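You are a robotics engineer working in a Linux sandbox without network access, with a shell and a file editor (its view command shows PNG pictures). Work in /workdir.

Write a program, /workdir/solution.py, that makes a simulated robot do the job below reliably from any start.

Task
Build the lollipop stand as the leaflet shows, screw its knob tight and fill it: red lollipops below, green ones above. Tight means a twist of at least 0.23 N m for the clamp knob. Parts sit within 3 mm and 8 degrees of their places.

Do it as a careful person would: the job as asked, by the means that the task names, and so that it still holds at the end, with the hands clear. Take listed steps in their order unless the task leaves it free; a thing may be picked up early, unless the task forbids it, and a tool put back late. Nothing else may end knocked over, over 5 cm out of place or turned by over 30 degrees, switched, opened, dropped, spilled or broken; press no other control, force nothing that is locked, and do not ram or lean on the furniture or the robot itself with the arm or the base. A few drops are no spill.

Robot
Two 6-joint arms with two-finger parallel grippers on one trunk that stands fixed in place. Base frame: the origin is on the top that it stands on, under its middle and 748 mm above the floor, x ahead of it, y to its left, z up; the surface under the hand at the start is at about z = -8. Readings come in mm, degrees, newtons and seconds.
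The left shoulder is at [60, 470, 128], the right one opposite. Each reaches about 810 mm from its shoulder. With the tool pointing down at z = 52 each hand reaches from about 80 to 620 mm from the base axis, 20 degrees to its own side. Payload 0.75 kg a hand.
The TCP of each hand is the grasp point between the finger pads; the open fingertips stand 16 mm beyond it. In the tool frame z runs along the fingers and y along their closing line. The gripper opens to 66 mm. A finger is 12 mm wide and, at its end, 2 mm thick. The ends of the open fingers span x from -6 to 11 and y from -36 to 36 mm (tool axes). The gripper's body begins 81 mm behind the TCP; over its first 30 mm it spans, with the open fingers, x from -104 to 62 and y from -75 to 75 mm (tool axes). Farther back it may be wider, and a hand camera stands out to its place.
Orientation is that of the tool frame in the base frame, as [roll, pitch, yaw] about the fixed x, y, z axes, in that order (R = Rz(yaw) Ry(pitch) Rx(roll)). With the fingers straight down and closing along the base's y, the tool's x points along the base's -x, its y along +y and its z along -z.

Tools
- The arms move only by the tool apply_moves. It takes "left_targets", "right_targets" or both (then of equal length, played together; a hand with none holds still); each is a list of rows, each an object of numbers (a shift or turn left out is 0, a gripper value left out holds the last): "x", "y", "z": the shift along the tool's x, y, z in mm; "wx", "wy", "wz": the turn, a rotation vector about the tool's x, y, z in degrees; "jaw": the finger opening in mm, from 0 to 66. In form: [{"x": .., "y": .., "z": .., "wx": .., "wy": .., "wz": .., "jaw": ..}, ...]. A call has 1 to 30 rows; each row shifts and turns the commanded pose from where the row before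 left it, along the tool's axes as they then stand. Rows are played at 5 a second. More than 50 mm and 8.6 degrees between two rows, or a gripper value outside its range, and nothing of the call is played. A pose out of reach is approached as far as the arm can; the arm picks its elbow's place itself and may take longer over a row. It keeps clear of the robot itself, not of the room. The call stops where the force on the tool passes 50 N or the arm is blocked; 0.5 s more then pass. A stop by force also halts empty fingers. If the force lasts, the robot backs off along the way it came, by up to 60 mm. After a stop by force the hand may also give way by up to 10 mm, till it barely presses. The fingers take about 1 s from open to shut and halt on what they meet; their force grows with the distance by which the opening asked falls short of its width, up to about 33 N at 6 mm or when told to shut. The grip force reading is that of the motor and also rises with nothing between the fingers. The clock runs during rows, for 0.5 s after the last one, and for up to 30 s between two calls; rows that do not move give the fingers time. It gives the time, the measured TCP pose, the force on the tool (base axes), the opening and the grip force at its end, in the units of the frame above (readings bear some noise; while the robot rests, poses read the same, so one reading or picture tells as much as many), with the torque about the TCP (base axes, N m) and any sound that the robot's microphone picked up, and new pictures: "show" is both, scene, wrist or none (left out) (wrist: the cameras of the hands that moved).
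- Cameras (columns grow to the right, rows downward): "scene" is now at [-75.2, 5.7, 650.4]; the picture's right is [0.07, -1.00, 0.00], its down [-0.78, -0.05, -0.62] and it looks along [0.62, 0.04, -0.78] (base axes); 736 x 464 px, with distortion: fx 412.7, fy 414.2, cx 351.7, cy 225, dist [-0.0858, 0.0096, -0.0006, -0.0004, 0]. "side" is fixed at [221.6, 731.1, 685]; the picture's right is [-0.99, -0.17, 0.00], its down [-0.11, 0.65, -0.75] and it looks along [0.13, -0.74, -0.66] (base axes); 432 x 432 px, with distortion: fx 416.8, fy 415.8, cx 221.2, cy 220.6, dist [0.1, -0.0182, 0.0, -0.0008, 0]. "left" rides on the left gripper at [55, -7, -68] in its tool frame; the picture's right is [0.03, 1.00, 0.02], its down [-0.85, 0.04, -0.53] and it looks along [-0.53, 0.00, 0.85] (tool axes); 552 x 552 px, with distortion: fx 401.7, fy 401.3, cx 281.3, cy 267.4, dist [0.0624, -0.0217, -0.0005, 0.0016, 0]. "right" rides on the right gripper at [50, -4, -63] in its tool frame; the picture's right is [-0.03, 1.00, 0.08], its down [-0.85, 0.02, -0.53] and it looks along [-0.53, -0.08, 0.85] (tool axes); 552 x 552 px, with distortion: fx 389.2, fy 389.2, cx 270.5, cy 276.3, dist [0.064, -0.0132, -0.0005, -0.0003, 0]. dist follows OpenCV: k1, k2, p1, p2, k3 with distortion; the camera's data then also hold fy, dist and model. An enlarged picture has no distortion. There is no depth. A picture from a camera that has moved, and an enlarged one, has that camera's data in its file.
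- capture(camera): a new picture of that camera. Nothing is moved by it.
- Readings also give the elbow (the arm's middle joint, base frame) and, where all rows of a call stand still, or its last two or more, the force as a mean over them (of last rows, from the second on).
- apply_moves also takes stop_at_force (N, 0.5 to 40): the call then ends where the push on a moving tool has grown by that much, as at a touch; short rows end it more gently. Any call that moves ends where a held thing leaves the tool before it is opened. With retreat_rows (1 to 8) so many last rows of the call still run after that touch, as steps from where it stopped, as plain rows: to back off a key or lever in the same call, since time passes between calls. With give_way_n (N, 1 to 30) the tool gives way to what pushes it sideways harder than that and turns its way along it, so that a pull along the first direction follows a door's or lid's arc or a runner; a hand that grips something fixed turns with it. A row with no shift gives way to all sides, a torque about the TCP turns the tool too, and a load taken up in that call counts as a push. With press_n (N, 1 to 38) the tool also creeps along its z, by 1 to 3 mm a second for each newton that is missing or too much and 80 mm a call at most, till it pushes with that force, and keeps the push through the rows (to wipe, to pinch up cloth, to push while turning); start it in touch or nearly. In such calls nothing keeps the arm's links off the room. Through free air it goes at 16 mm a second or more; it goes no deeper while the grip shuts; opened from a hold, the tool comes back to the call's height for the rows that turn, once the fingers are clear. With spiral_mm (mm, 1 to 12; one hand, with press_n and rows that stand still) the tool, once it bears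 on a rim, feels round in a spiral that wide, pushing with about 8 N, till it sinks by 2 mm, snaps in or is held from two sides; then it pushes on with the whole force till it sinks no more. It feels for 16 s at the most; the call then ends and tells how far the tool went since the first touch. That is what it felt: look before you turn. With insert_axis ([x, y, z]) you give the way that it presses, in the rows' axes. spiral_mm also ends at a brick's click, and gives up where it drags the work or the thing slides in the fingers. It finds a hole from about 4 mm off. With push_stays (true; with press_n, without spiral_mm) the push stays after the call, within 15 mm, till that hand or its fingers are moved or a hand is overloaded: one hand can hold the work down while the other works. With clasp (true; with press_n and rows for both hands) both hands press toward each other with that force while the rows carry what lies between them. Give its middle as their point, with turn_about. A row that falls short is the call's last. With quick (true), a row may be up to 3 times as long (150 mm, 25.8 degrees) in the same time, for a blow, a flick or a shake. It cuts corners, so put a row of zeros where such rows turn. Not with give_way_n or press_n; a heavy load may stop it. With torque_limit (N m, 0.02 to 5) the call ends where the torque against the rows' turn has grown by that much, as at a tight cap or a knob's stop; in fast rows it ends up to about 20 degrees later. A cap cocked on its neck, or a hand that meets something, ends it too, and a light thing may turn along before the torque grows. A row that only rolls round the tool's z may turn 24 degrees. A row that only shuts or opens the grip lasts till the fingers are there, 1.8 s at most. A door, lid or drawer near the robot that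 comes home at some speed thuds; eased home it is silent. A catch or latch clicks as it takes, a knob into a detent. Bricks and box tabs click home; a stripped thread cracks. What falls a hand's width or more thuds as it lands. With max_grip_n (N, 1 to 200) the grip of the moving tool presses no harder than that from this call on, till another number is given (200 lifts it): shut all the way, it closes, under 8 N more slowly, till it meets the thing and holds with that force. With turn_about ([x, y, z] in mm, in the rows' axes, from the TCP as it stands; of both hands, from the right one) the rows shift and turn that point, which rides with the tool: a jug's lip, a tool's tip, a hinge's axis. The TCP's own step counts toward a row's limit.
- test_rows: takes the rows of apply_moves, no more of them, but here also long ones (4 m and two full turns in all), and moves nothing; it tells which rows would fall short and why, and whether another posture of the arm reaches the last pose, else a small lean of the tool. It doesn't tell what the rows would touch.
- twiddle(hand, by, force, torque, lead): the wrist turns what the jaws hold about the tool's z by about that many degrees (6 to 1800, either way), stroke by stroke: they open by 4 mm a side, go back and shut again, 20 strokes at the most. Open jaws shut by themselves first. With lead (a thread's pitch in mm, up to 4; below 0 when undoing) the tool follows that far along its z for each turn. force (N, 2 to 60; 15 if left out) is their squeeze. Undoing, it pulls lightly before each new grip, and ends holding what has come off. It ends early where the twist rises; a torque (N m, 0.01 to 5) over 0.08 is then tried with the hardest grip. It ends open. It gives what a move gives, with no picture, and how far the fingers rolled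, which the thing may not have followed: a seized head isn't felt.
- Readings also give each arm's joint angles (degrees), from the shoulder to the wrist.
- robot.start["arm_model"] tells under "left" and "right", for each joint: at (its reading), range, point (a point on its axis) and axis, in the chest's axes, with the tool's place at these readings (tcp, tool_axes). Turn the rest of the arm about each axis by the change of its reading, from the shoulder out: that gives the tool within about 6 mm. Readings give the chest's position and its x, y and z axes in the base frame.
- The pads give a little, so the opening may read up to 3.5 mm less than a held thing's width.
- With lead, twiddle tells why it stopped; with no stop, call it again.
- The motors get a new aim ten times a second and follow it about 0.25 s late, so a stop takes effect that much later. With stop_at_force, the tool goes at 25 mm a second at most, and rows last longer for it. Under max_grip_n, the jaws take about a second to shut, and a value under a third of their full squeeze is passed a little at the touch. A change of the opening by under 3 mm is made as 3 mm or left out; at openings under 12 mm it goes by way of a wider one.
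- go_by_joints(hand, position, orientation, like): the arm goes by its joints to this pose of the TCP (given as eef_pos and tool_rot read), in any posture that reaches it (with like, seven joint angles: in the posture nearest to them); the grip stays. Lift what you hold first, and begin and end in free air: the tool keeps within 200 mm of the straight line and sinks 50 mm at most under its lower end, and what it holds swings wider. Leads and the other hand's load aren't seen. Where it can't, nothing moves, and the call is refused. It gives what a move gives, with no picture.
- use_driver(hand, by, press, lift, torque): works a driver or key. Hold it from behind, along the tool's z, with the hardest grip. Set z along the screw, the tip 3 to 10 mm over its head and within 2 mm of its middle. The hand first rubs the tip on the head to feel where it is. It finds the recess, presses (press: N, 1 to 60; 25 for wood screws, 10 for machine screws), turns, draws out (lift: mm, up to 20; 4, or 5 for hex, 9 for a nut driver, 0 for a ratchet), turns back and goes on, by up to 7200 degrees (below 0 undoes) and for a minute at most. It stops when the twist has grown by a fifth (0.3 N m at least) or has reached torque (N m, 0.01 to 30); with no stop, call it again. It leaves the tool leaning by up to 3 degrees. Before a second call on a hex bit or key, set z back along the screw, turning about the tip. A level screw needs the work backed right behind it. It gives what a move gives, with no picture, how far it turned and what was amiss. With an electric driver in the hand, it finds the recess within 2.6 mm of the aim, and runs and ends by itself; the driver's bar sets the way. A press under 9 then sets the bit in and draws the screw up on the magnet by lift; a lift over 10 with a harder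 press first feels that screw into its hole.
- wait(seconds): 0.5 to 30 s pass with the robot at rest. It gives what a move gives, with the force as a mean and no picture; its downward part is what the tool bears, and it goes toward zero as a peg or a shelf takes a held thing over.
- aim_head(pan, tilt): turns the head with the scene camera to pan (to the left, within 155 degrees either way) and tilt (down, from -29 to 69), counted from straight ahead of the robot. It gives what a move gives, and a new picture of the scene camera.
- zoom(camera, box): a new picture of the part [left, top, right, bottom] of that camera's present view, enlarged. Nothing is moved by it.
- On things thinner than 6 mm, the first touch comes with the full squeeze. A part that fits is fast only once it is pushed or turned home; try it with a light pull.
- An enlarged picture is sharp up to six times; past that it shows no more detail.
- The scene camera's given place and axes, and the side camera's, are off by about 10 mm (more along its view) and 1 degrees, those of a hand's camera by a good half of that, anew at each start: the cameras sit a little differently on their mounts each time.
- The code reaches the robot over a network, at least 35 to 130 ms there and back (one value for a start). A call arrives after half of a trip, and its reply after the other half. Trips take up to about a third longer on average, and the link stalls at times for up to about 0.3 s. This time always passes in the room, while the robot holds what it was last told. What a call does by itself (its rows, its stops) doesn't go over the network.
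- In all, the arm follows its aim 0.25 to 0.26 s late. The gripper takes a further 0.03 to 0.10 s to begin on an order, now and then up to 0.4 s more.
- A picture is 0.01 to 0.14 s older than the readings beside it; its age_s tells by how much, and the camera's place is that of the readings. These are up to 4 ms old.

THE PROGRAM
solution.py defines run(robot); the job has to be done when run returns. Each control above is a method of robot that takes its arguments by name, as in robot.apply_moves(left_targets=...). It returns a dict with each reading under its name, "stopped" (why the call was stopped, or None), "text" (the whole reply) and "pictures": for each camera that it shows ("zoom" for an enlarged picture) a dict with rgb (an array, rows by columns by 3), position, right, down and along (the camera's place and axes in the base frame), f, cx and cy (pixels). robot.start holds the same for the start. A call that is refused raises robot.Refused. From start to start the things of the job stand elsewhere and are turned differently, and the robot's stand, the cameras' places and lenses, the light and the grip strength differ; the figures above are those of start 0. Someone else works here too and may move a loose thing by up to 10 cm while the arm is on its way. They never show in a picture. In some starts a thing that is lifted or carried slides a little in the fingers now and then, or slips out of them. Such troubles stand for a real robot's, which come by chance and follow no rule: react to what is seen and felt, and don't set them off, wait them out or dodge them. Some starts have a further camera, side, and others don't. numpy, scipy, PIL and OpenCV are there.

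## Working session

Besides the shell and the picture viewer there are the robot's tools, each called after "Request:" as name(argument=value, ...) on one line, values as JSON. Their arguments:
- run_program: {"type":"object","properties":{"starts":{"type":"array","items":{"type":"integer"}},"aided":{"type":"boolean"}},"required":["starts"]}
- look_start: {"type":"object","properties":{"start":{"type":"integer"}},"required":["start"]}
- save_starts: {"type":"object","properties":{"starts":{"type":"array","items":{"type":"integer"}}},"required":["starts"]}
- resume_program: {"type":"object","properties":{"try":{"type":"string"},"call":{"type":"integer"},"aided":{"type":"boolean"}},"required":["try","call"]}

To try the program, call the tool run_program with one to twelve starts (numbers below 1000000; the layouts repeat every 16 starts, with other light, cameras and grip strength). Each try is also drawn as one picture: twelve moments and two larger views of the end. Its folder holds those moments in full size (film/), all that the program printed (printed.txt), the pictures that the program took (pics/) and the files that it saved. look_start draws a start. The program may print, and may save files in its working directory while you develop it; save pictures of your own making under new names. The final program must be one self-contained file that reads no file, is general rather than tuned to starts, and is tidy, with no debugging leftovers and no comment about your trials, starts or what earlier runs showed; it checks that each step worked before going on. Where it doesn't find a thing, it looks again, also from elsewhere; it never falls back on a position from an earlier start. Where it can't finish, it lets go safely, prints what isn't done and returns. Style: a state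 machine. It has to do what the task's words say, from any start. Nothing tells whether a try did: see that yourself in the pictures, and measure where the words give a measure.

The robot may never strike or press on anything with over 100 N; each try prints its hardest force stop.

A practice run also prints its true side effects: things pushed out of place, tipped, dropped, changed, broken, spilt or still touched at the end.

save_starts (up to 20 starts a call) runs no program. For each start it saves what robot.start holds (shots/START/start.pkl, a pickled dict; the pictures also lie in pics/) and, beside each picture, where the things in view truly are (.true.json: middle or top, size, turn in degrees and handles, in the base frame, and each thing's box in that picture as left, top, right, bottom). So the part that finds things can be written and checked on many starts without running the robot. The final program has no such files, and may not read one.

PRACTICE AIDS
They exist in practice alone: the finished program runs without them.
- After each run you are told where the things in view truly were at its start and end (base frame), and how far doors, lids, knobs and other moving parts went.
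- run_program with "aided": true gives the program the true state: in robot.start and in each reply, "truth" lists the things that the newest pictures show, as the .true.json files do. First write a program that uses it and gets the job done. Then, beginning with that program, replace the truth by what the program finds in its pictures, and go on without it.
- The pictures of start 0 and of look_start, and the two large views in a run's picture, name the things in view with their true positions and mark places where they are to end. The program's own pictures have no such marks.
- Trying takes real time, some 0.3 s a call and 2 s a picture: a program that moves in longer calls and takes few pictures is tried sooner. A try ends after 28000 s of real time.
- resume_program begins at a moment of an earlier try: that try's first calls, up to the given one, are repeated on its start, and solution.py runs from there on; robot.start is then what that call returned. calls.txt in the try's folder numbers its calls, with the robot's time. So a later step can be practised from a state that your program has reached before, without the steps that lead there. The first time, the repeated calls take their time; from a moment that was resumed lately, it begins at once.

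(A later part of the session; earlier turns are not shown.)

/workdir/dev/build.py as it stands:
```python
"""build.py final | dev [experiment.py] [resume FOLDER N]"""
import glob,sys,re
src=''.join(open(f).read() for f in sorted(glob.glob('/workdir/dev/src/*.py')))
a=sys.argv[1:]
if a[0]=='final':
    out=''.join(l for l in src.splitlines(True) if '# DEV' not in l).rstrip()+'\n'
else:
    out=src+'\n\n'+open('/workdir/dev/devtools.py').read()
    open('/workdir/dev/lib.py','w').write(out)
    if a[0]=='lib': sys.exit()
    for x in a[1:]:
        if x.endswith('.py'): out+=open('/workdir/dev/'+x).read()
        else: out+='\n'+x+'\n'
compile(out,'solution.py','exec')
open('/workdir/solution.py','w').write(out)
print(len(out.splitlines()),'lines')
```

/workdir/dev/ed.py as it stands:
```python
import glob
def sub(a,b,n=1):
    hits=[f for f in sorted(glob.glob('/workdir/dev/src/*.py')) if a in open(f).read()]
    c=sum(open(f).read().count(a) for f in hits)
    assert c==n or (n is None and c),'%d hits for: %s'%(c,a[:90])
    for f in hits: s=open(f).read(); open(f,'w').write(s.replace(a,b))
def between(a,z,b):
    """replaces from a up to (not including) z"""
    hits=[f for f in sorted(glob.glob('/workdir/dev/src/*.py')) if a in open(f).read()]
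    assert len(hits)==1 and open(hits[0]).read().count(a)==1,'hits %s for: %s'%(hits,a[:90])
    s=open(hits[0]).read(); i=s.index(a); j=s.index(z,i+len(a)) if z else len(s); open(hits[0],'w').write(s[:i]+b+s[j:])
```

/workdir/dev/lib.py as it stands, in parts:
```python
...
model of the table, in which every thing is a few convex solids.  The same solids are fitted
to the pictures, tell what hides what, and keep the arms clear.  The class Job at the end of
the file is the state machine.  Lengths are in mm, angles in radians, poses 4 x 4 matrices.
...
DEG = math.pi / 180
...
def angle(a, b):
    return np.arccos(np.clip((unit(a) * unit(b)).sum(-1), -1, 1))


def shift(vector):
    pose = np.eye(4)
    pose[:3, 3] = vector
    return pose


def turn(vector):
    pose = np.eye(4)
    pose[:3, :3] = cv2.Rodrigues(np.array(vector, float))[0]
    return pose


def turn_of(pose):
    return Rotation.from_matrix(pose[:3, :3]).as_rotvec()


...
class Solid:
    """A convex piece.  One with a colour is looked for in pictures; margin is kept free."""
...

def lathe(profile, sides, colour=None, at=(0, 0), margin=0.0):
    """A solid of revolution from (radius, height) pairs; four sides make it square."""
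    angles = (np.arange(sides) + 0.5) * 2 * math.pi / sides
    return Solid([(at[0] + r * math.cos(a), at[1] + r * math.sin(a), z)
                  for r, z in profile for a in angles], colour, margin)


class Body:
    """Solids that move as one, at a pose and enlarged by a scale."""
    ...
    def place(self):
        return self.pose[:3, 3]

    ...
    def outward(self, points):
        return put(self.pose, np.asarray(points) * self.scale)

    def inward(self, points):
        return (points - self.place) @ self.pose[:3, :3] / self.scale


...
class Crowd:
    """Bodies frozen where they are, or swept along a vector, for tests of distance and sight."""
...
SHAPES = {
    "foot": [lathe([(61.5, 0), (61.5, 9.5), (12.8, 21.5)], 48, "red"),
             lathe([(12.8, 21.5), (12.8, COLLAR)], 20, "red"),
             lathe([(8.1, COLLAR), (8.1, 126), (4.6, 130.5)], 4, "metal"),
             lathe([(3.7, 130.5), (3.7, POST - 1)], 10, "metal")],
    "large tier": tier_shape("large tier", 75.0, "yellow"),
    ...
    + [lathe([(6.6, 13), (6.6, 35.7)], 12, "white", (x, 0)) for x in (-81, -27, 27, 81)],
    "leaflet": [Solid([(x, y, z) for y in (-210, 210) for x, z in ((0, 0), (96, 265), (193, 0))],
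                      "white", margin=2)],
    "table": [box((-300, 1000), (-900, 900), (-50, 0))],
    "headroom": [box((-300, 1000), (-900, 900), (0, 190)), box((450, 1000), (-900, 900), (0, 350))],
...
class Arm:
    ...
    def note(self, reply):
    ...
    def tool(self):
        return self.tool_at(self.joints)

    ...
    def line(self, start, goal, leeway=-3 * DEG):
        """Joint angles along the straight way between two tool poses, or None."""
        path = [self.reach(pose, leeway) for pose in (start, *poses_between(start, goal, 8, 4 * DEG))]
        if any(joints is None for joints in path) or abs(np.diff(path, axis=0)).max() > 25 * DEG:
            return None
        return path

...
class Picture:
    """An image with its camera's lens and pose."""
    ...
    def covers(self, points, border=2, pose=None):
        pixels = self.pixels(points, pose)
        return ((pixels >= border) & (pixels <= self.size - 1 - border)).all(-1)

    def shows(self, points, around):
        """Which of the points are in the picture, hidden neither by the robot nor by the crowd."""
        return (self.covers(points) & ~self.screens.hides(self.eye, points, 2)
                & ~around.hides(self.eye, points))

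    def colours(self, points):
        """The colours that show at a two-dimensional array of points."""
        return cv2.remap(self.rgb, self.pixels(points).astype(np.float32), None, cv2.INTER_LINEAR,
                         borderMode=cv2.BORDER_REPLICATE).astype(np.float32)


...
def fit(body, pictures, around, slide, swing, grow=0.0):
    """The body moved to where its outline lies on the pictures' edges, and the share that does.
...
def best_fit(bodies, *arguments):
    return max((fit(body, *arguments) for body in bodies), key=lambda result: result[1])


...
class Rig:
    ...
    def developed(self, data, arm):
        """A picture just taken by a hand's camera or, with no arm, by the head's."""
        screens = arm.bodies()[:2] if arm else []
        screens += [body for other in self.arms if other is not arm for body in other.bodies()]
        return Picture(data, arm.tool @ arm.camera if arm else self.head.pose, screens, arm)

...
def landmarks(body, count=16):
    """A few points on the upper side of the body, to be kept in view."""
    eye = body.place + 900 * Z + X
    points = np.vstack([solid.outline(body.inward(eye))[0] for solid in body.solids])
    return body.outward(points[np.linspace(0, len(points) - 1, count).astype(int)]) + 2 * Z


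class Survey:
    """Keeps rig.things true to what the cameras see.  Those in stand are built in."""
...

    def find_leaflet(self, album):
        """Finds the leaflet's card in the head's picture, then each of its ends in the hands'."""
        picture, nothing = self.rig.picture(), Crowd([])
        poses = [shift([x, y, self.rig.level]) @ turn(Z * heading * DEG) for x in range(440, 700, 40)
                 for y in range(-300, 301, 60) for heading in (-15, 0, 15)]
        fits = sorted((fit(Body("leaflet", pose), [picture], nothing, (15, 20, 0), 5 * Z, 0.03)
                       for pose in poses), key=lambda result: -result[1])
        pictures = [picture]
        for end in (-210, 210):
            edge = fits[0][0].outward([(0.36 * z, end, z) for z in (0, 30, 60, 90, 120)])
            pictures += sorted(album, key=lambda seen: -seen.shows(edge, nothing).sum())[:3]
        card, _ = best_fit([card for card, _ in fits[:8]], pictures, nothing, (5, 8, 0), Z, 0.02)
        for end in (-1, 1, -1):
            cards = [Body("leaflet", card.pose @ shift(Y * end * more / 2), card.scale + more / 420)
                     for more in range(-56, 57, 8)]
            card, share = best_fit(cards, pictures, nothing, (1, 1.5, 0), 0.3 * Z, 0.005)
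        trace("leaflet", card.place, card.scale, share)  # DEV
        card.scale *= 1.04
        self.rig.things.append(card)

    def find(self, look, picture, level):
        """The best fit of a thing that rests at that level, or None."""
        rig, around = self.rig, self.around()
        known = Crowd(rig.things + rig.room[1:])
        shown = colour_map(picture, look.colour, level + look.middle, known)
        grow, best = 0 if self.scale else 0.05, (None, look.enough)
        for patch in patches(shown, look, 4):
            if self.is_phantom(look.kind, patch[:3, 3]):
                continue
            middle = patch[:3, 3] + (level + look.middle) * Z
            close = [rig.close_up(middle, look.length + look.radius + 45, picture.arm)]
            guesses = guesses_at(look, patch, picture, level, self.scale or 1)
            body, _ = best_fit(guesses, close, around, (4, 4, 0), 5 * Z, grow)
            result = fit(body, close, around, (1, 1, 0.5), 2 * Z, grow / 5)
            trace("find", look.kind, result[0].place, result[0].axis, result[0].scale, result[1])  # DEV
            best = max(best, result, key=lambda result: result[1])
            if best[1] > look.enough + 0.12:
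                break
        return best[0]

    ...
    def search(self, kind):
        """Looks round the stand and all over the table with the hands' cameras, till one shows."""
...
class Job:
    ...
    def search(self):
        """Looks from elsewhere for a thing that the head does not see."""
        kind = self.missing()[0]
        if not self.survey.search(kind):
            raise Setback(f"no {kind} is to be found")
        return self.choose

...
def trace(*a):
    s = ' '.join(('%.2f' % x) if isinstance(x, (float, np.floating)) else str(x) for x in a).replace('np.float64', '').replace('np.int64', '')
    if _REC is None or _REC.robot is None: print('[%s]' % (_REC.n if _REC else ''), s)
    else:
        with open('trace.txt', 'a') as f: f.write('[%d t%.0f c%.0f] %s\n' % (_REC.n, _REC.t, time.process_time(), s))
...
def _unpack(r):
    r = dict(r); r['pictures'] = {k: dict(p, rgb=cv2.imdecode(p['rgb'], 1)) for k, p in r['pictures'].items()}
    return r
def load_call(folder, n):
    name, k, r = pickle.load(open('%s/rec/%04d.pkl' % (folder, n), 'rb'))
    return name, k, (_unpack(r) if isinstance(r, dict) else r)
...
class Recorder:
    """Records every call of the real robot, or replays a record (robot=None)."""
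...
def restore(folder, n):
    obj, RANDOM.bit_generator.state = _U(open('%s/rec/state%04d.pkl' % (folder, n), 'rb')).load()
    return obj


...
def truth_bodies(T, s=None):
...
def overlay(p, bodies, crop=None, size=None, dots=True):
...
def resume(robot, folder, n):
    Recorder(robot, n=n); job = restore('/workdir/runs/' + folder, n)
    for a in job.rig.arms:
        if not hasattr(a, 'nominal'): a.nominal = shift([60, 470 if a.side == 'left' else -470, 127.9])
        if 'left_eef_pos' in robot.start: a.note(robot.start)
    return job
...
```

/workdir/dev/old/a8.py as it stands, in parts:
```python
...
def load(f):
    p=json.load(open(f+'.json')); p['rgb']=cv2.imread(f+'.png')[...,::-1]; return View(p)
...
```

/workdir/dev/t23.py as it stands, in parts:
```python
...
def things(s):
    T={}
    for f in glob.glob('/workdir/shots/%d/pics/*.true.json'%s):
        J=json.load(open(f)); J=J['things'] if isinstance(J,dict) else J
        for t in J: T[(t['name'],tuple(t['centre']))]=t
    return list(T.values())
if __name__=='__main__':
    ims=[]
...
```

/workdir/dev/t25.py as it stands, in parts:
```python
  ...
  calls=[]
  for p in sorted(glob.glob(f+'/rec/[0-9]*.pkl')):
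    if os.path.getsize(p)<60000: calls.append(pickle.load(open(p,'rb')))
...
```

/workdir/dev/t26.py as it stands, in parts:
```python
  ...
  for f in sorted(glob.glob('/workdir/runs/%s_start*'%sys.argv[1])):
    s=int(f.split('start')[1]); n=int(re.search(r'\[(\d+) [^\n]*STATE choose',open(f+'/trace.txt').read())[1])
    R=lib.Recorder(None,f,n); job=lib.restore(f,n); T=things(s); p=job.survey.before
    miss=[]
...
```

View /workdir/dev/m.png

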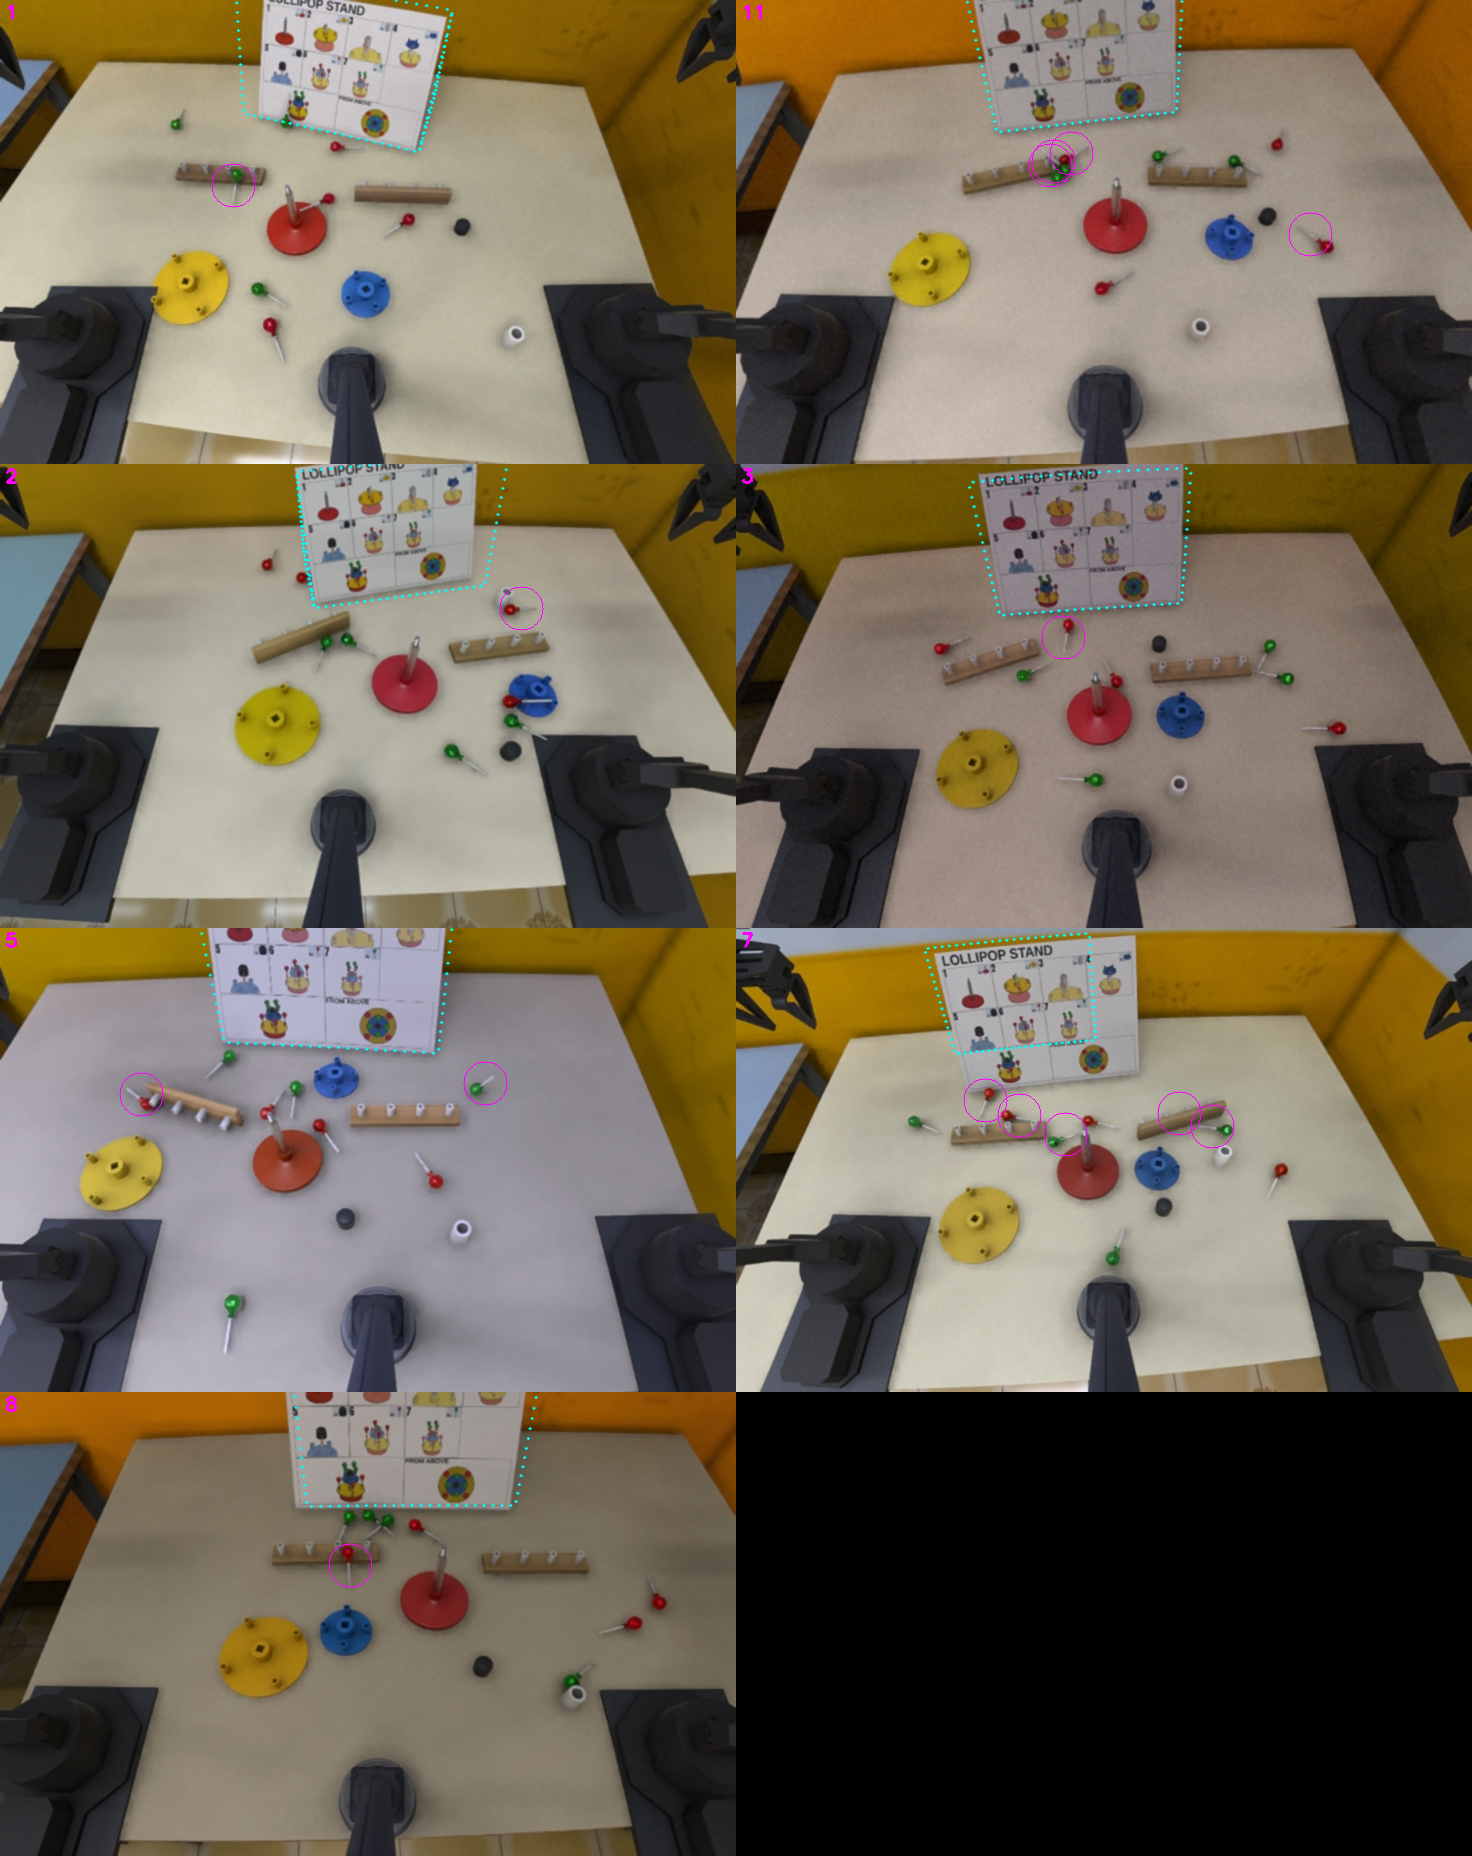

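```bash
cd /workdir/dev; export OMP_NUM_THREADS=1; cat > t27.py <<'EOF'
"""t27.py FOLDER x y z radius count: best recorded hand pictures of a place"""
import sys,lib,glob,re,json
from lib import *
def pics(folder):
    f='/workdir/runs/'+folder; n=int(re.search(r'\[(\d+) [^\n]*STATE choose',open(f+'/trace.txt').read())[1])
    R=lib.Recorder(None,f,n); job=lib.restore(f,n); rig=job.rig
    for a in rig.arms: a.nominal=shift([60, 470 if a.side == 'left' else -470, 127.9])
    for q in sorted(glob.glob(f+'/rec/[0-9]*.pkl')):
        nm,k,r=pickle.load(open(q,'rb'))
        if isinstance(r,str): continue
        if 'left_eef_pos' in r:
            for a in rig.arms: a.note(r)
        if nm in('capture','zoom') and k['camera'] in('left','right'):
            a=rig.arms[k['camera']=='right']
            yield int(q[-8:-4]),Picture(list(lib._unpack(r)['pictures'].values())[0],a.tool@a.camera)
if __name__=='__main__':
  rows=[]
  for spec in sys.argv[1:]:
    folder,*v=spec.split(','); c=np.array(v[:3],float); rad=float(v[3]); L=[(n,p) for n,p in pics(folder) if p.covers(c[None],40).all()]
    out=[min(L,key=lambda x:norm(x[1].eye-c))]
    while len(out)<4: out.append(max(L,key=lambda x:min(angle(x[1].eye-c,o[1].eye-c) for o in out)))
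    ims=[overlay(p,[],(c,rad),360) for n,p in out]
    for im,(n,p) in zip(ims,out): cv2.putText(im,'%d %s'%(n,(p.eye-c).round()),(5,18),0,0.5,(255,0,255),1)
    rows.append(np.hstack(ims))
  cv2.imwrite('m.png',np.vstack(rows))
EOF
python3 t27.py 018_start1,638,202,10,110 018_start2,620,130,10,130; python3 -c "
from t23 import things
for s in (1,2,12,14,113,124,136,17,129,114,130):
    T=things(s); print(s,[(t['name'][:3],t['centre'],t['yaw'],t.get('tilt'),t['size'] if t['name']=='leaflet' else '') for t in T if t['centre'][0]>520])"
```

```text
1 [('gre', [616.0, 427.0, 1.0], -91.0, 81, ''), ('gre', [602.0, 149.0, 28.0], 45.0, 142, '')]
2 [('red', [638.0, 202.0, 6.0], -75.0, 81, ''), ('red', [585.0, 92.0, 7.0], -121.0, 83, ''), ('lea', [627.0, -94.0, 122.0], -76.0, 0, [396.0, 182.0, 250.0])]
12 [('red', [567.0, -6.0, 26.0], 175.0, 131, ''), ('lea', [671.0, 97.0, 132.0], -93.0, 0, [441.0, 202.0, 279.0])]
14 [('gre', [562.0, -119.0, 4.0], 15.0, 90, ''), ('lea', [659.0, -42.0, 131.0], -79.0, 0, [441.0, 202.0, 278.0])]
113 [('gre', [615.0, 406.0, 1.0], -105.0, 81, ''), ('gre', [602.0, 151.0, 27.0], 51.0, 140, ''), ('lea', [645.0, 11.0, 118.0], -108.0, 0, [394.0, 181.0, 249.0])]
124 [('red', [570.0, -17.0, 28.0], 171.0, 137, ''), ('lea', [671.0, 97.0, 132.0], -93.0, 0, [441.0, 202.0, 279.0])]
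136 [('gre', [560.0, 21.0, 2.0], 9.0, 81, ''), ('gre', [528.0, 61.0, 2.0], 42.0, 81, ''), ('lea', [678.0, -46.0, 137.0], -90.0, 0, [451.0, 207.0, 285.0])]
17 []
129 [('gre', [527.0, 353.0, 1.0], -31.0, 81, ''), ('lea', [645.0, 11.0, 118.0], -108.0, 0, [394.0, 181.0, 249.0])]
114 [('lea', [627.0, -94.0, 122.0], -76.0, 0, [396.0, 182.0, 250.0])]
130 [('lea', [627.0, -93.0, 122.0], -76.0, 0, [396.0, 182.0, 250.0])]
```

View /workdir/dev/m.png

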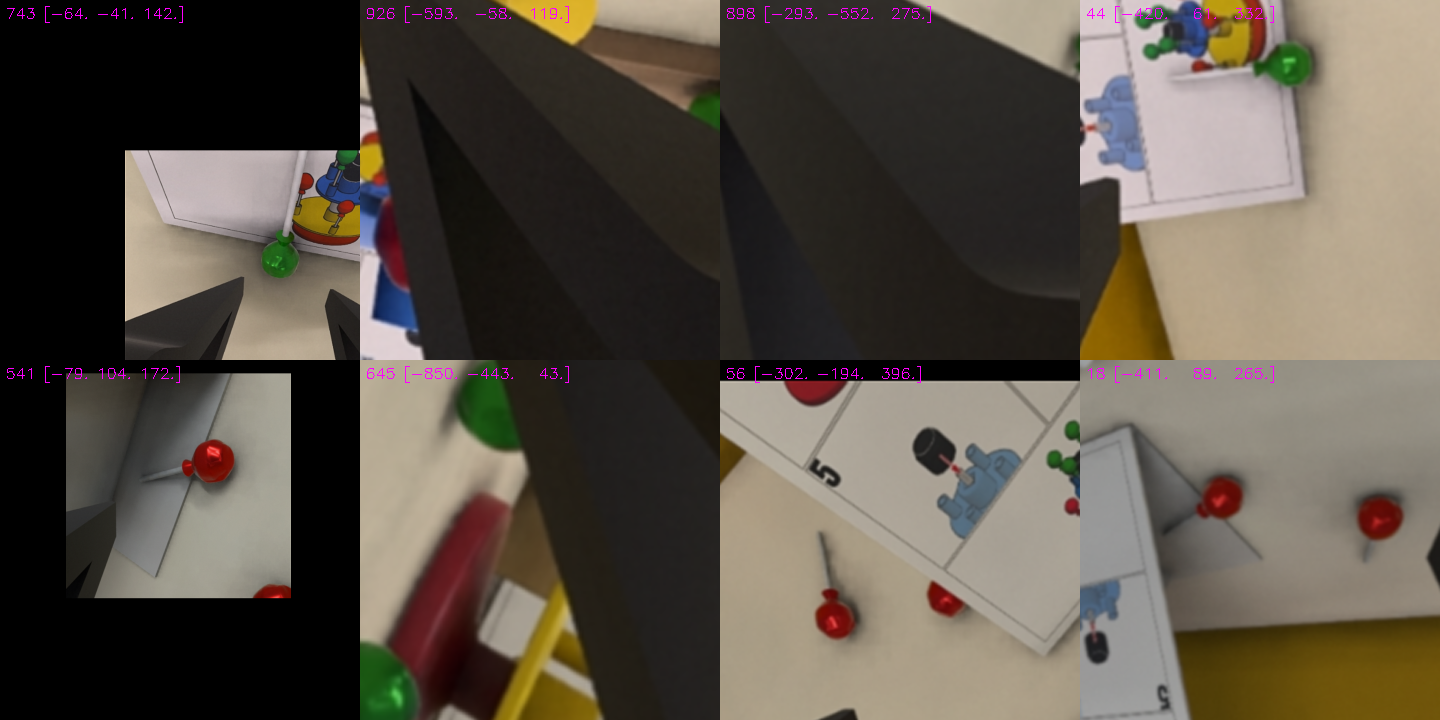

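```bash
cd /workdir/dev; export OMP_NUM_THREADS=1; cat > t28.py <<'EOF'
"""caches for each run: head picture, album, level, true leaflet"""
import sys,lib,glob,re,json
from lib import *
from t23 import things
def case(f):
    s=int(f.split('start')[1]); n=int(re.search(r'\[(\d+) [^\n]*STATE look',open(f+'/trace.txt').read())[1])
    R=lib.Recorder(None,f,n); job=lib.restore(f,n); rig=job.rig; album=[]; T=[]
    for a in rig.arms: a.nominal=shift([60, 470 if a.side == 'left' else -470, 127.9])
    for m in range(n+1):
        nm,k,r=lib.load_call(f,m)
        if isinstance(r,str): continue
        t=r.get('truth') or []; T+=t['things'] if isinstance(t,dict) else t
        if 'left_eef_pos' in r:
            for a in rig.arms: a.note(r)
        if nm=='capture':
            a={'left':rig.arms[0],'right':rig.arms[1]}.get(k['camera']); p=rig.developed(r['pictures'][k['camera']],a)
            if a: album.append(p)
            else: head=p
    T=[t for t in T+things(s) if t['name']=='leaflet']
    return rig,head,album,truth_bodies(T[:1],1)[0] if T else None
if __name__=='__main__':
  rows=[]
  for f in sorted(glob.glob('/workdir/runs/018_start*'))+['/workdir/runs/011_start12','/workdir/runs/011_start4']:
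    rig,head,album,true=case(f); found=rig.things[0]; found.scale/=1.04; no=Crowd([])
    o=[]
    for b in (true,found):
        for P in ([head],album):
            r,sh=fit(b,P,no,(2,2,0),0.5*Z,0.005); o+=[(r.place-b.place)[:2].round(),round(sh,2)]
    print(f[-11:],*o)
    if f.endswith(('t1','t2','t7')):
        pts=true.outward([(0.36*z,y,z) for y in(-210,210) for z in range(0,265,20)])
        P=sorted(album,key=lambda p:-p.shows(pts,no).sum())[:4]
        rows.append(np.hstack([cv2.resize(overlay(p,[true]),(380,380),interpolation=cv2.INTER_AREA) for p in P]))
  cv2.imwrite('m.png',np.vstack(rows))
EOF
python3 t28.py
```

```text
/018_start0 [0. 0.] 0.17 [ 5. -5.] 0.38 [-0. -0.] 0.39 [-2. -1.] 0.31
/018_start1 [ 1. -2.] 0.28 [ 0. -6.] 0.36 [0. 0.] 0.49 [-1.  1.] 0.35
018_start11 [ 1. -1.] 0.31 [ 3. -3.] 0.38 [-0. -0.] 0.62 [-1.  2.] 0.37
/018_start2 [2. 2.] 0.35 [1. 3.] 0.31 [ 0. -0.] 0.21 [1. 4.] 0.08
/018_start3 [-0. -0.] 0.27 [ 7. -5.] 0.32 [-0. -0.] 0.47 [-1. -2.] 0.44
/018_start5 [ 1. -0.] 0.47 [0. 1.] 0.35 [0. 0.] 0.73 [-1. -0.] 0.42
/018_start6 [ 1. -0.] 0.44 [ 1. -2.] 0.44 [-0. -0.] 0.6 [-2.  0.] 0.41
/018_start7 [-1.  0.] 0.3 [-2. -4.] 0.35 [1. 0.] 0.48 [-1.  1.] 0.15
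/018_start8 [1. 1.] 0.28 [ 4. -4.] 0.47 [1. 0.] 0.06 [ 2. -1.] 0.25
/018_start9 [1. 0.] 0.14 [ 3. -3.] 0.45 [0. 0.] 0.53 [-2.  1.] 0.47Traceback (most recent call last):
  File "/workdir/dev/t28.py", line 24, in <module>
    rig,head,album,true=case(f); found=rig.things[0]; found.scale/=1.04; no=Crowd([])
                        ~~~~^^^
  File "/workdir/dev/t28.py", line 6, in case
    s=int(f.split('start')[1]); n=int(re.search(r'\[(\d+) [^\n]*STATE look',open(f+'/trace.txt').read())[1])
                                      ~~~~~~~~~~~~~~~~~~~~~~~~~~~~~~~~~~~~~~~~~~~~~~~~~~~~~~~~~~~~~~~~~~^^^
TypeError: 'NoneType' object is not subscriptable
```

View /workdir/dev/m.png

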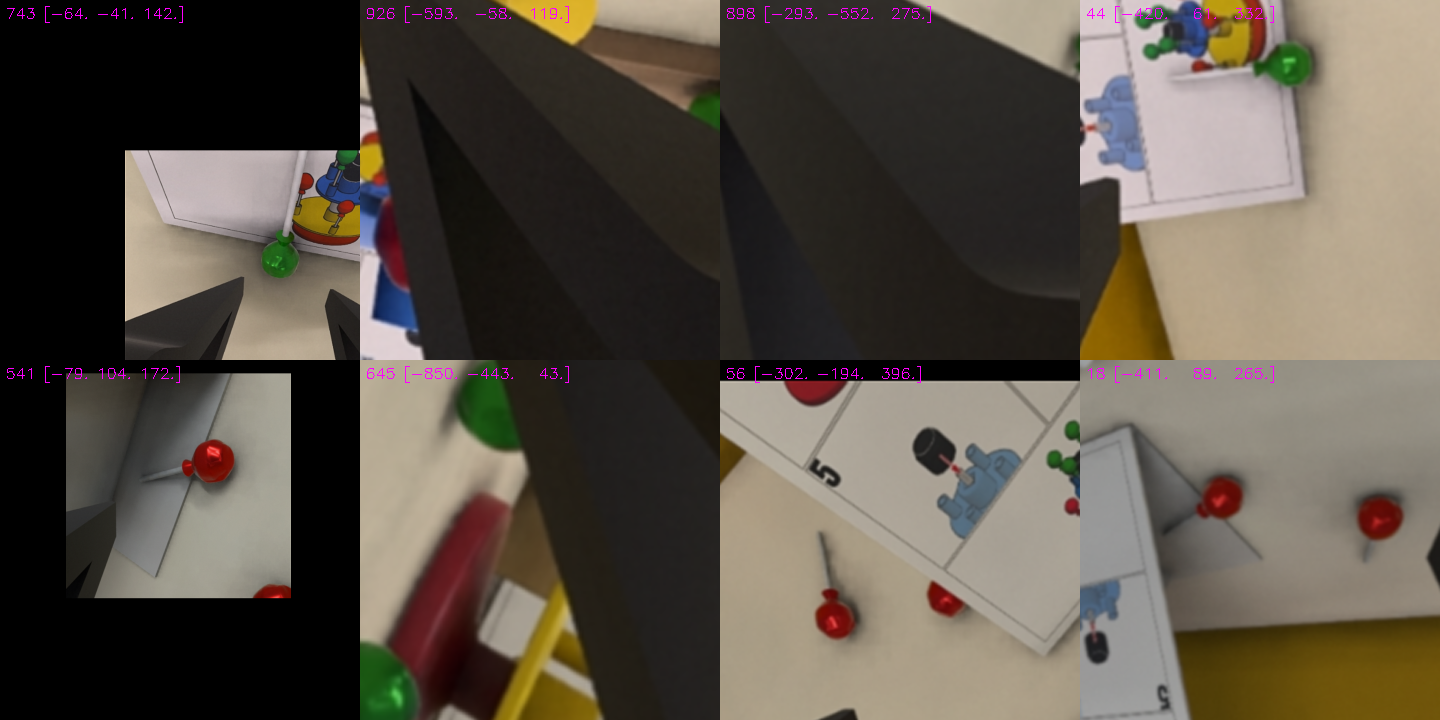

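```bash
cd /workdir/dev; export OMP_NUM_THREADS=1; cat > t29.py <<'EOF'
from t28 import *
from scipy.optimize import minimize
ims=[]
for s in (5,2,8,9):
    rig,head,album,true=case('/workdir/runs/018_start%d'%s); no=Crowd([])
    def face(x,step):
        v,u=np.meshgrid(np.arange(310,-20,-step),np.arange(235,-235,-step),indexing='ij')
        t=(20+x[1])*DEG
        return true.outward(np.stack([x[0]+v*np.sin(t)+u*x[2]*DEG,u,v*np.cos(t)],-1))
    G=face([0,0,0],2.); P=[head]+album
    M=[p.shows(G.reshape(-1,3),no).reshape(G.shape[:2]) for p in P]
    o=np.argsort([-m.sum() for m in M])[:8]; P=[P[i] for i in o]; M=np.array([M[i] for i in o]); M[:,:25]=M[:,-15:]=M[:,:,:20]=M[:,:,-20:]=0
    def cost(x):
        I=np.array([np.log(p.colours(face(x,2.))[...,2]+20) for p in P]); I=np.array([i-cv2.GaussianBlur(i,(0,0),6) for i in I])*M
        return -((I.sum(0))**2).sum()/(I**2).sum()
    r=minimize(cost,[0,0,0],method='Nelder-Mead',options=dict(initial_simplex=np.r_[[[0,0,0]],np.diag([5,2,1])],xatol=0.1,fatol=1e-3)); print(s,r.x,r.fun,true.scale,true.place[2]-rig.level)
    G=face(r.x,0.66); M=np.array([p.shows(G.reshape(-1,3),no).reshape(G.shape[:2]) for p in P]); I=np.array([p.colours(G) for p in P]); I[~M]=np.nan
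    im=np.nan_to_num(np.nanmean(I,0))[...,::-1].astype(np.uint8).copy()
    for u in range(-200,201,50): cv2.line(im,(int((235-u)/.66),490),(int((235-u)/.66),500),(255,0,255))
    for v in range(0,301,50): cv2.line(im,(0,int((310-v)/.66)),(10,int((310-v)/.66)),(255,0,255))
    ims.append(im)
cv2.imwrite('m.png',np.vstack([np.hstack(ims[:2]),np.hstack(ims[2:])]))
EOF
python3 t29.py 2>&1 | grep -v Warn
```

```text
  im=np.nan_to_num(np.nanmean(I,0))[...,::-1].astype(np.uint8).copy()
5 [-5.99 10.28 -0.75] -5.882938861846924 1.0809523809523809 0.8103233170649777
2 [-3.78 10.06 -0.28] -5.922778606414795 0.9428571428571428 -1.2507404650805931
8 [-3.76 10.41 -0.48] -6.303123474121094 1.0738095238095238 0.21940283448682152
9 [-3.75 10.08 -0.36] -6.18911600112915 1.0142857142857142 0.33769353927767787
```

View /workdir/dev/m.png

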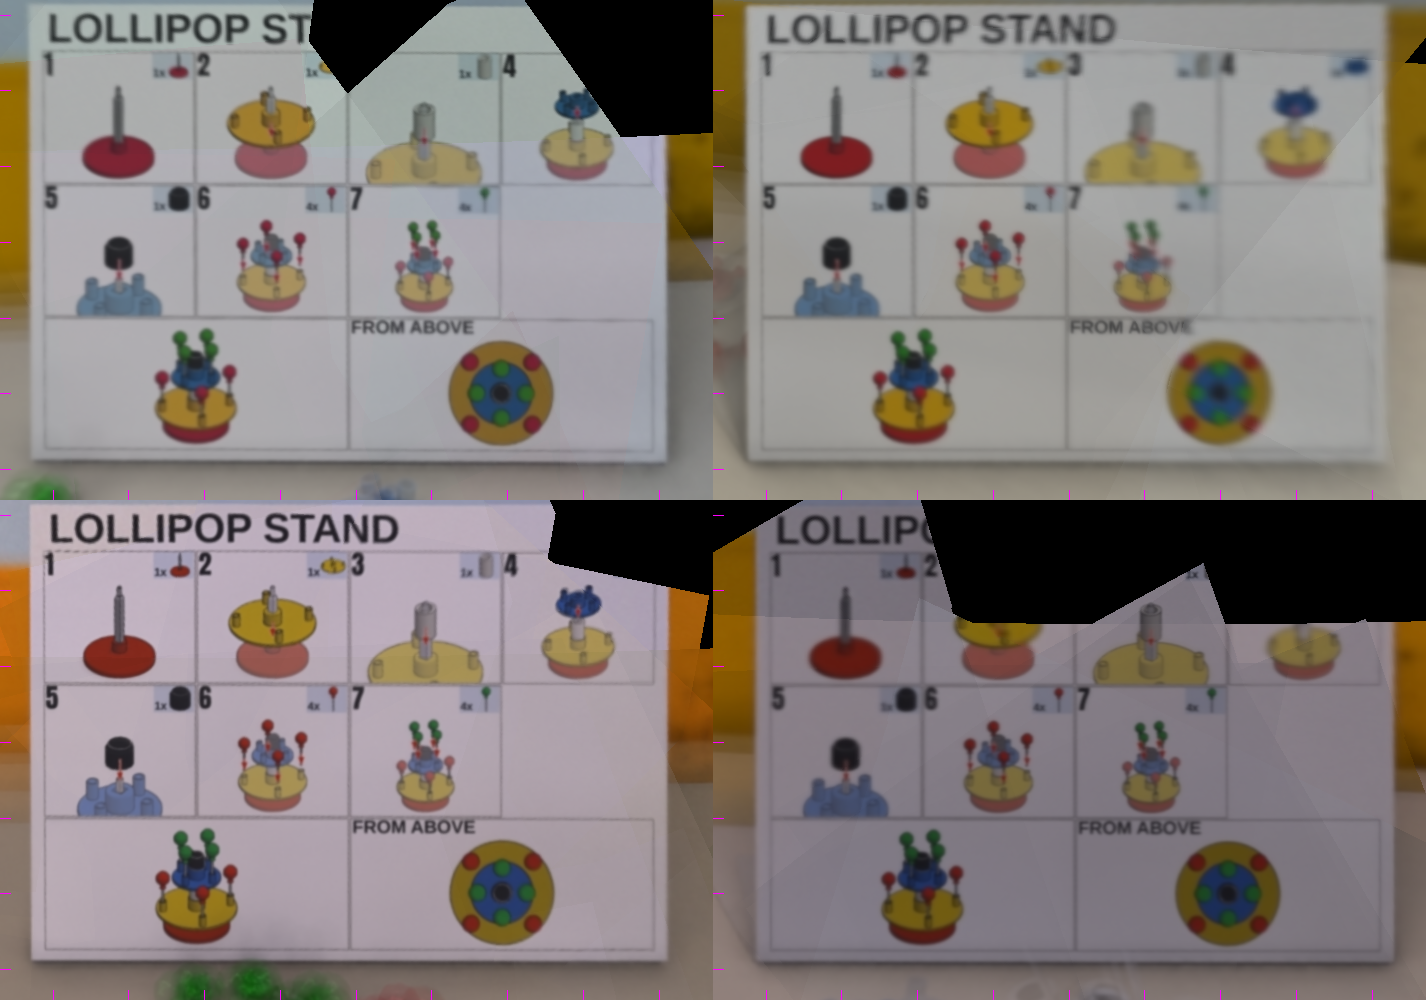

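```bash
cd /workdir/dev; export OMP_NUM_THREADS=1; cat > /tmp/t.py <<'EOF'
import lib
from lib import *
from t23 import things,S
SHAPES['leaflet'][:]=[Solid([(x, y, z) for y in (-210, 210) for x, z in ((-1, 0),(-1,4.7), (149, 265), (193, 0))],"white", margin=2)]
ims=[]
for s in S:
    d=pickle.load(open('/workdir/shots/%d/start.pkl'%s,'rb'))
    T=[t for t in things(s) if t['name']=='leaflet']
    if 'side' in d['pictures'] and T:
        b=truth_bodies(T,1)[0]; p=Picture(d['pictures']['side']); ims.append((b.inward(p.eye)[0],overlay(p,[b],(b.outward([80,170,110]),220),460,dots=False)))
ims.sort(key=lambda x:-x[0]); cv2.imwrite('m.png',np.hstack([i for _,i in ims[0:7:3]]))
EOF
PYTHONPATH=. python3 /tmp/t.py
```

```text
Traceback (most recent call last):
  File "/tmp/t.py", line 1, in <module>
    import lib
  File "/workdir/dev/lib.py", line 14, in <module>
    import cv2
ModuleNotFoundError: No module named 'cv2'
```

View /workdir/dev/m.png

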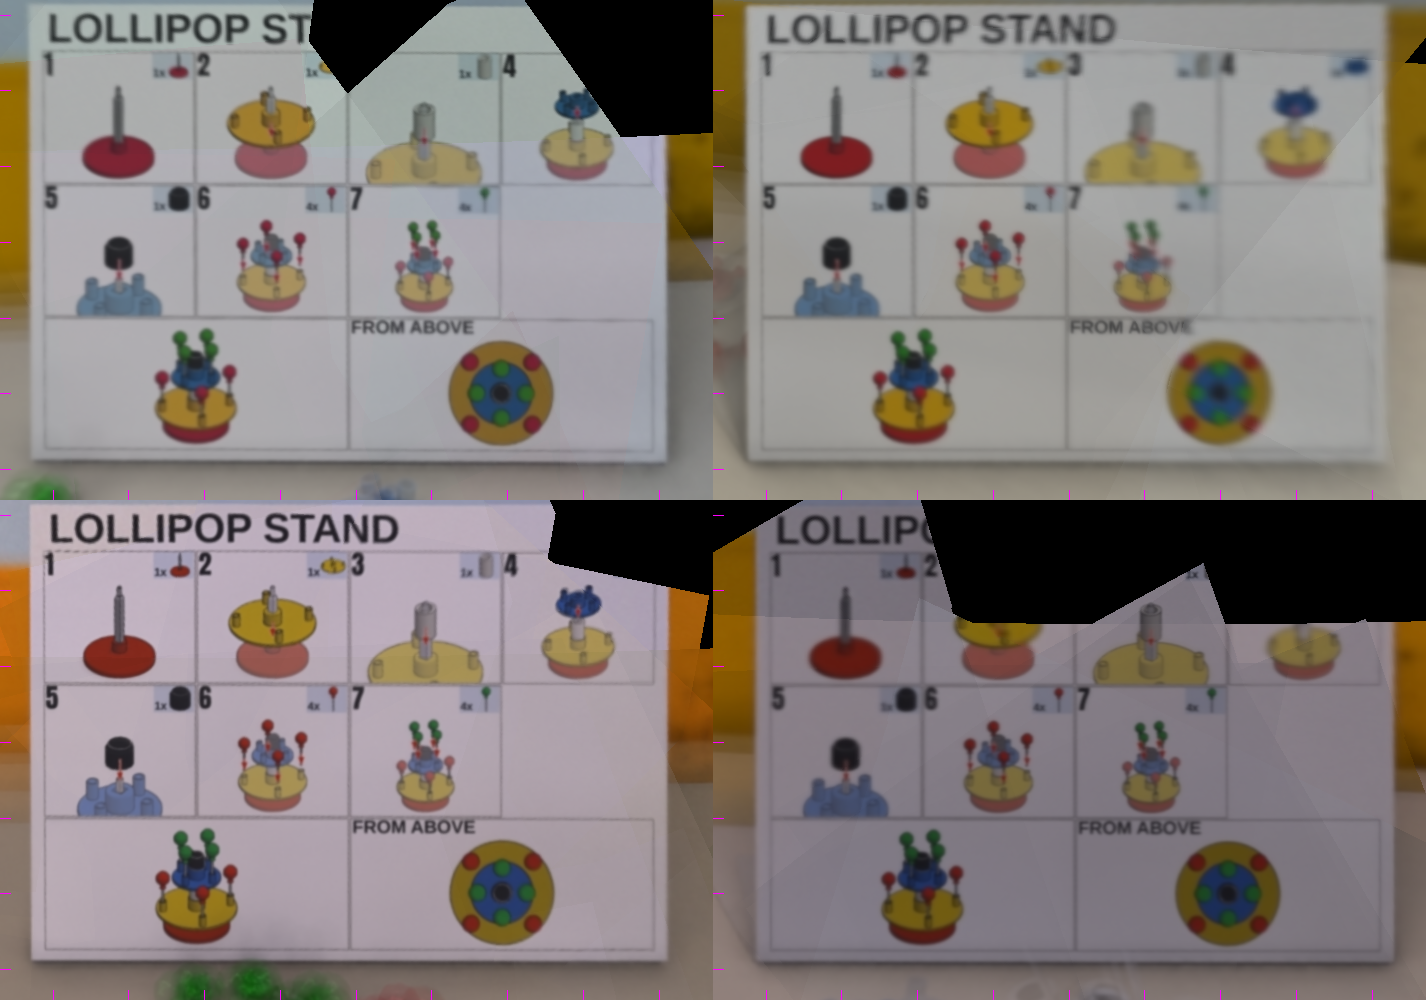

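```bash
cd /workdir/dev; export OMP_NUM_THREADS=1; cp /tmp/t.py t30.py; rm m.png; python3 t30.py && echo ok
```

```text
ok
```

View /workdir/dev/m.png

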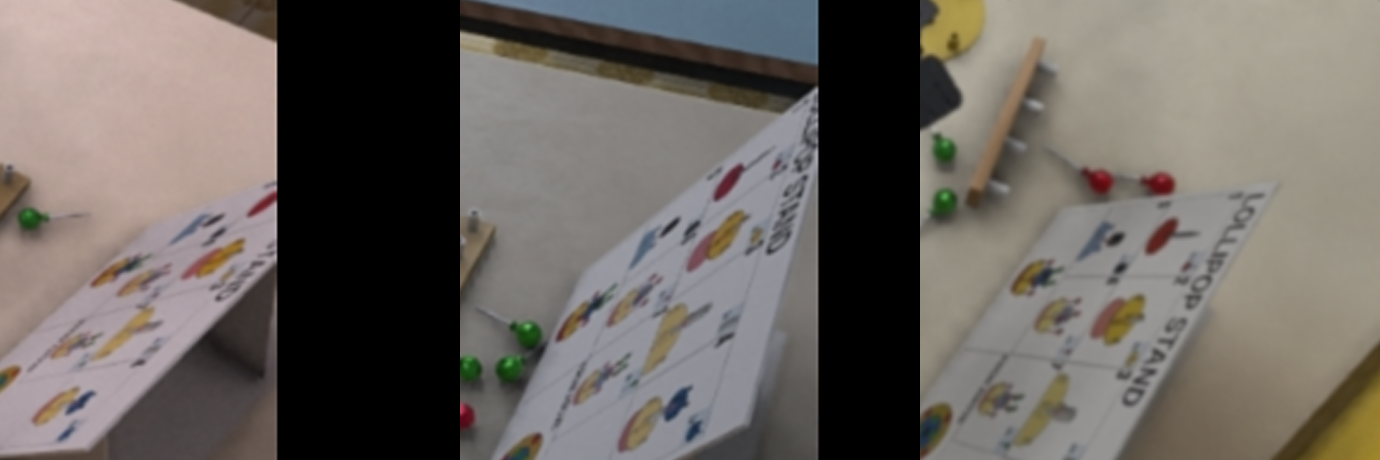

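```bash
cd /workdir/dev; export OMP_NUM_THREADS=1; cat > e.py <<'EOF'
from ed import *
between('''    "leaflet": [Solid([(x, y, z) for y in (-210, 210)''', '''    "table":''', '''    "leaflet": [prism([(0, 4.7), (2.5, 3), (152.5, 263), (150, 264.7)], 210, "white", 2),
                prism([(1, 0), (194, 0), (194, 3), (1, 3)], 210),
                prism([(3, 0), (194, 0), (150, 255)], 130)],
''')
sub('''def lathe(profile,''', '''def prism(profile, half, colour=None, margin=0.0):
    """A profile of (x, z) pairs, drawn out by half to either side."""
    return Solid([(x, y, z) for x, z in profile for y in (-half, half)], colour, margin)


def lathe(profile,''')
between('    def find_leaflet(self, album):', '    def find(self, look', '''    def find_leaflet(self, album):
        """Finds the leaflet's board in the head's picture, and then in the hands' as well."""
        picture, nothing = self.rig.picture(), Crowd([])
        poses = [shift([x, y, self.rig.level]) @ turn(Z * heading * DEG) for x in range(440, 700, 40)
                 for y in range(-300, 301, 60) for heading in (-24, -8, 8, 24)]
        fits = sorted((fit(Body("leaflet", pose), [picture], nothing, (15, 20, 0), 5 * Z, 0.04)
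                       for pose in poses), key=lambda result: -result[1])
        rim = landmarks(fits[0][0], 40)
        pictures = [picture, *sorted(album, key=lambda seen: -seen.shows(rim, nothing).sum())[:8]]
        board, _ = best_fit([board for board, _ in fits[:20]], pictures, nothing, (5, 8, 0), Z, 0.03)
        board, share = fit(board, pictures, nothing, (2, 2, 0.5), 0.5 * Z, 0.01)
        trace("leaflet", board.place, board.scale, share)  # DEV
        self.rig.things.append(board)

''')
EOF
python3 e.py; python3 build.py lib; cat > t31.py <<'EOF'
from t28 import *
import time
for f in sorted(glob.glob('/workdir/runs/%s_start*'%sys.argv[1])):
    rig,head,album,true=case(f); rig.things=[]; rig.picture=lambda:head; t=time.time(); Survey(rig).find_leaflet(album); b=rig.things[0]
    print(f[-11:],b.place-true.place,round(turn_of(b.pose@inv(true.pose))[2]/DEG,1),round(b.scale/true.scale,3),round(time.time()-t))
EOF
python3 t31.py 018 | paste - -
```

```text
Traceback (most recent call last):
  File "/workdir/dev/t31.py", line 4, in <module>
    rig,head,album,true=case(f); rig.things=[]; rig.picture=lambda:head; t=time.time(); Survey(rig).find_leaflet(album); b=rig.things[0]
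                                                                                        ~~~~~~~~~~~~~~~~~~~~~~~~^^^^^^^
  File "/workdir/dev/lib.py", line 1231, in find_leaflet
    rim = landmarks(fits[0][0], 40)
  File "/workdir/dev/lib.py", line 1186, in landmarks
    points = np.vstack([solid.outline(body.inward(eye))[0] for solid in body.solids])
                        ~~~~~~~~~~~~~^^^^^^^^^^^^^^^^^^
  File "/workdir/dev/lib.py", line 109, in outline
    points, runs, one, other = self.marks.transpose(1, 0, 2)
                               ~~~~~~~~~~~~~~~~~~~~^^^^^^^^^
ValueError: axes don't match array
```

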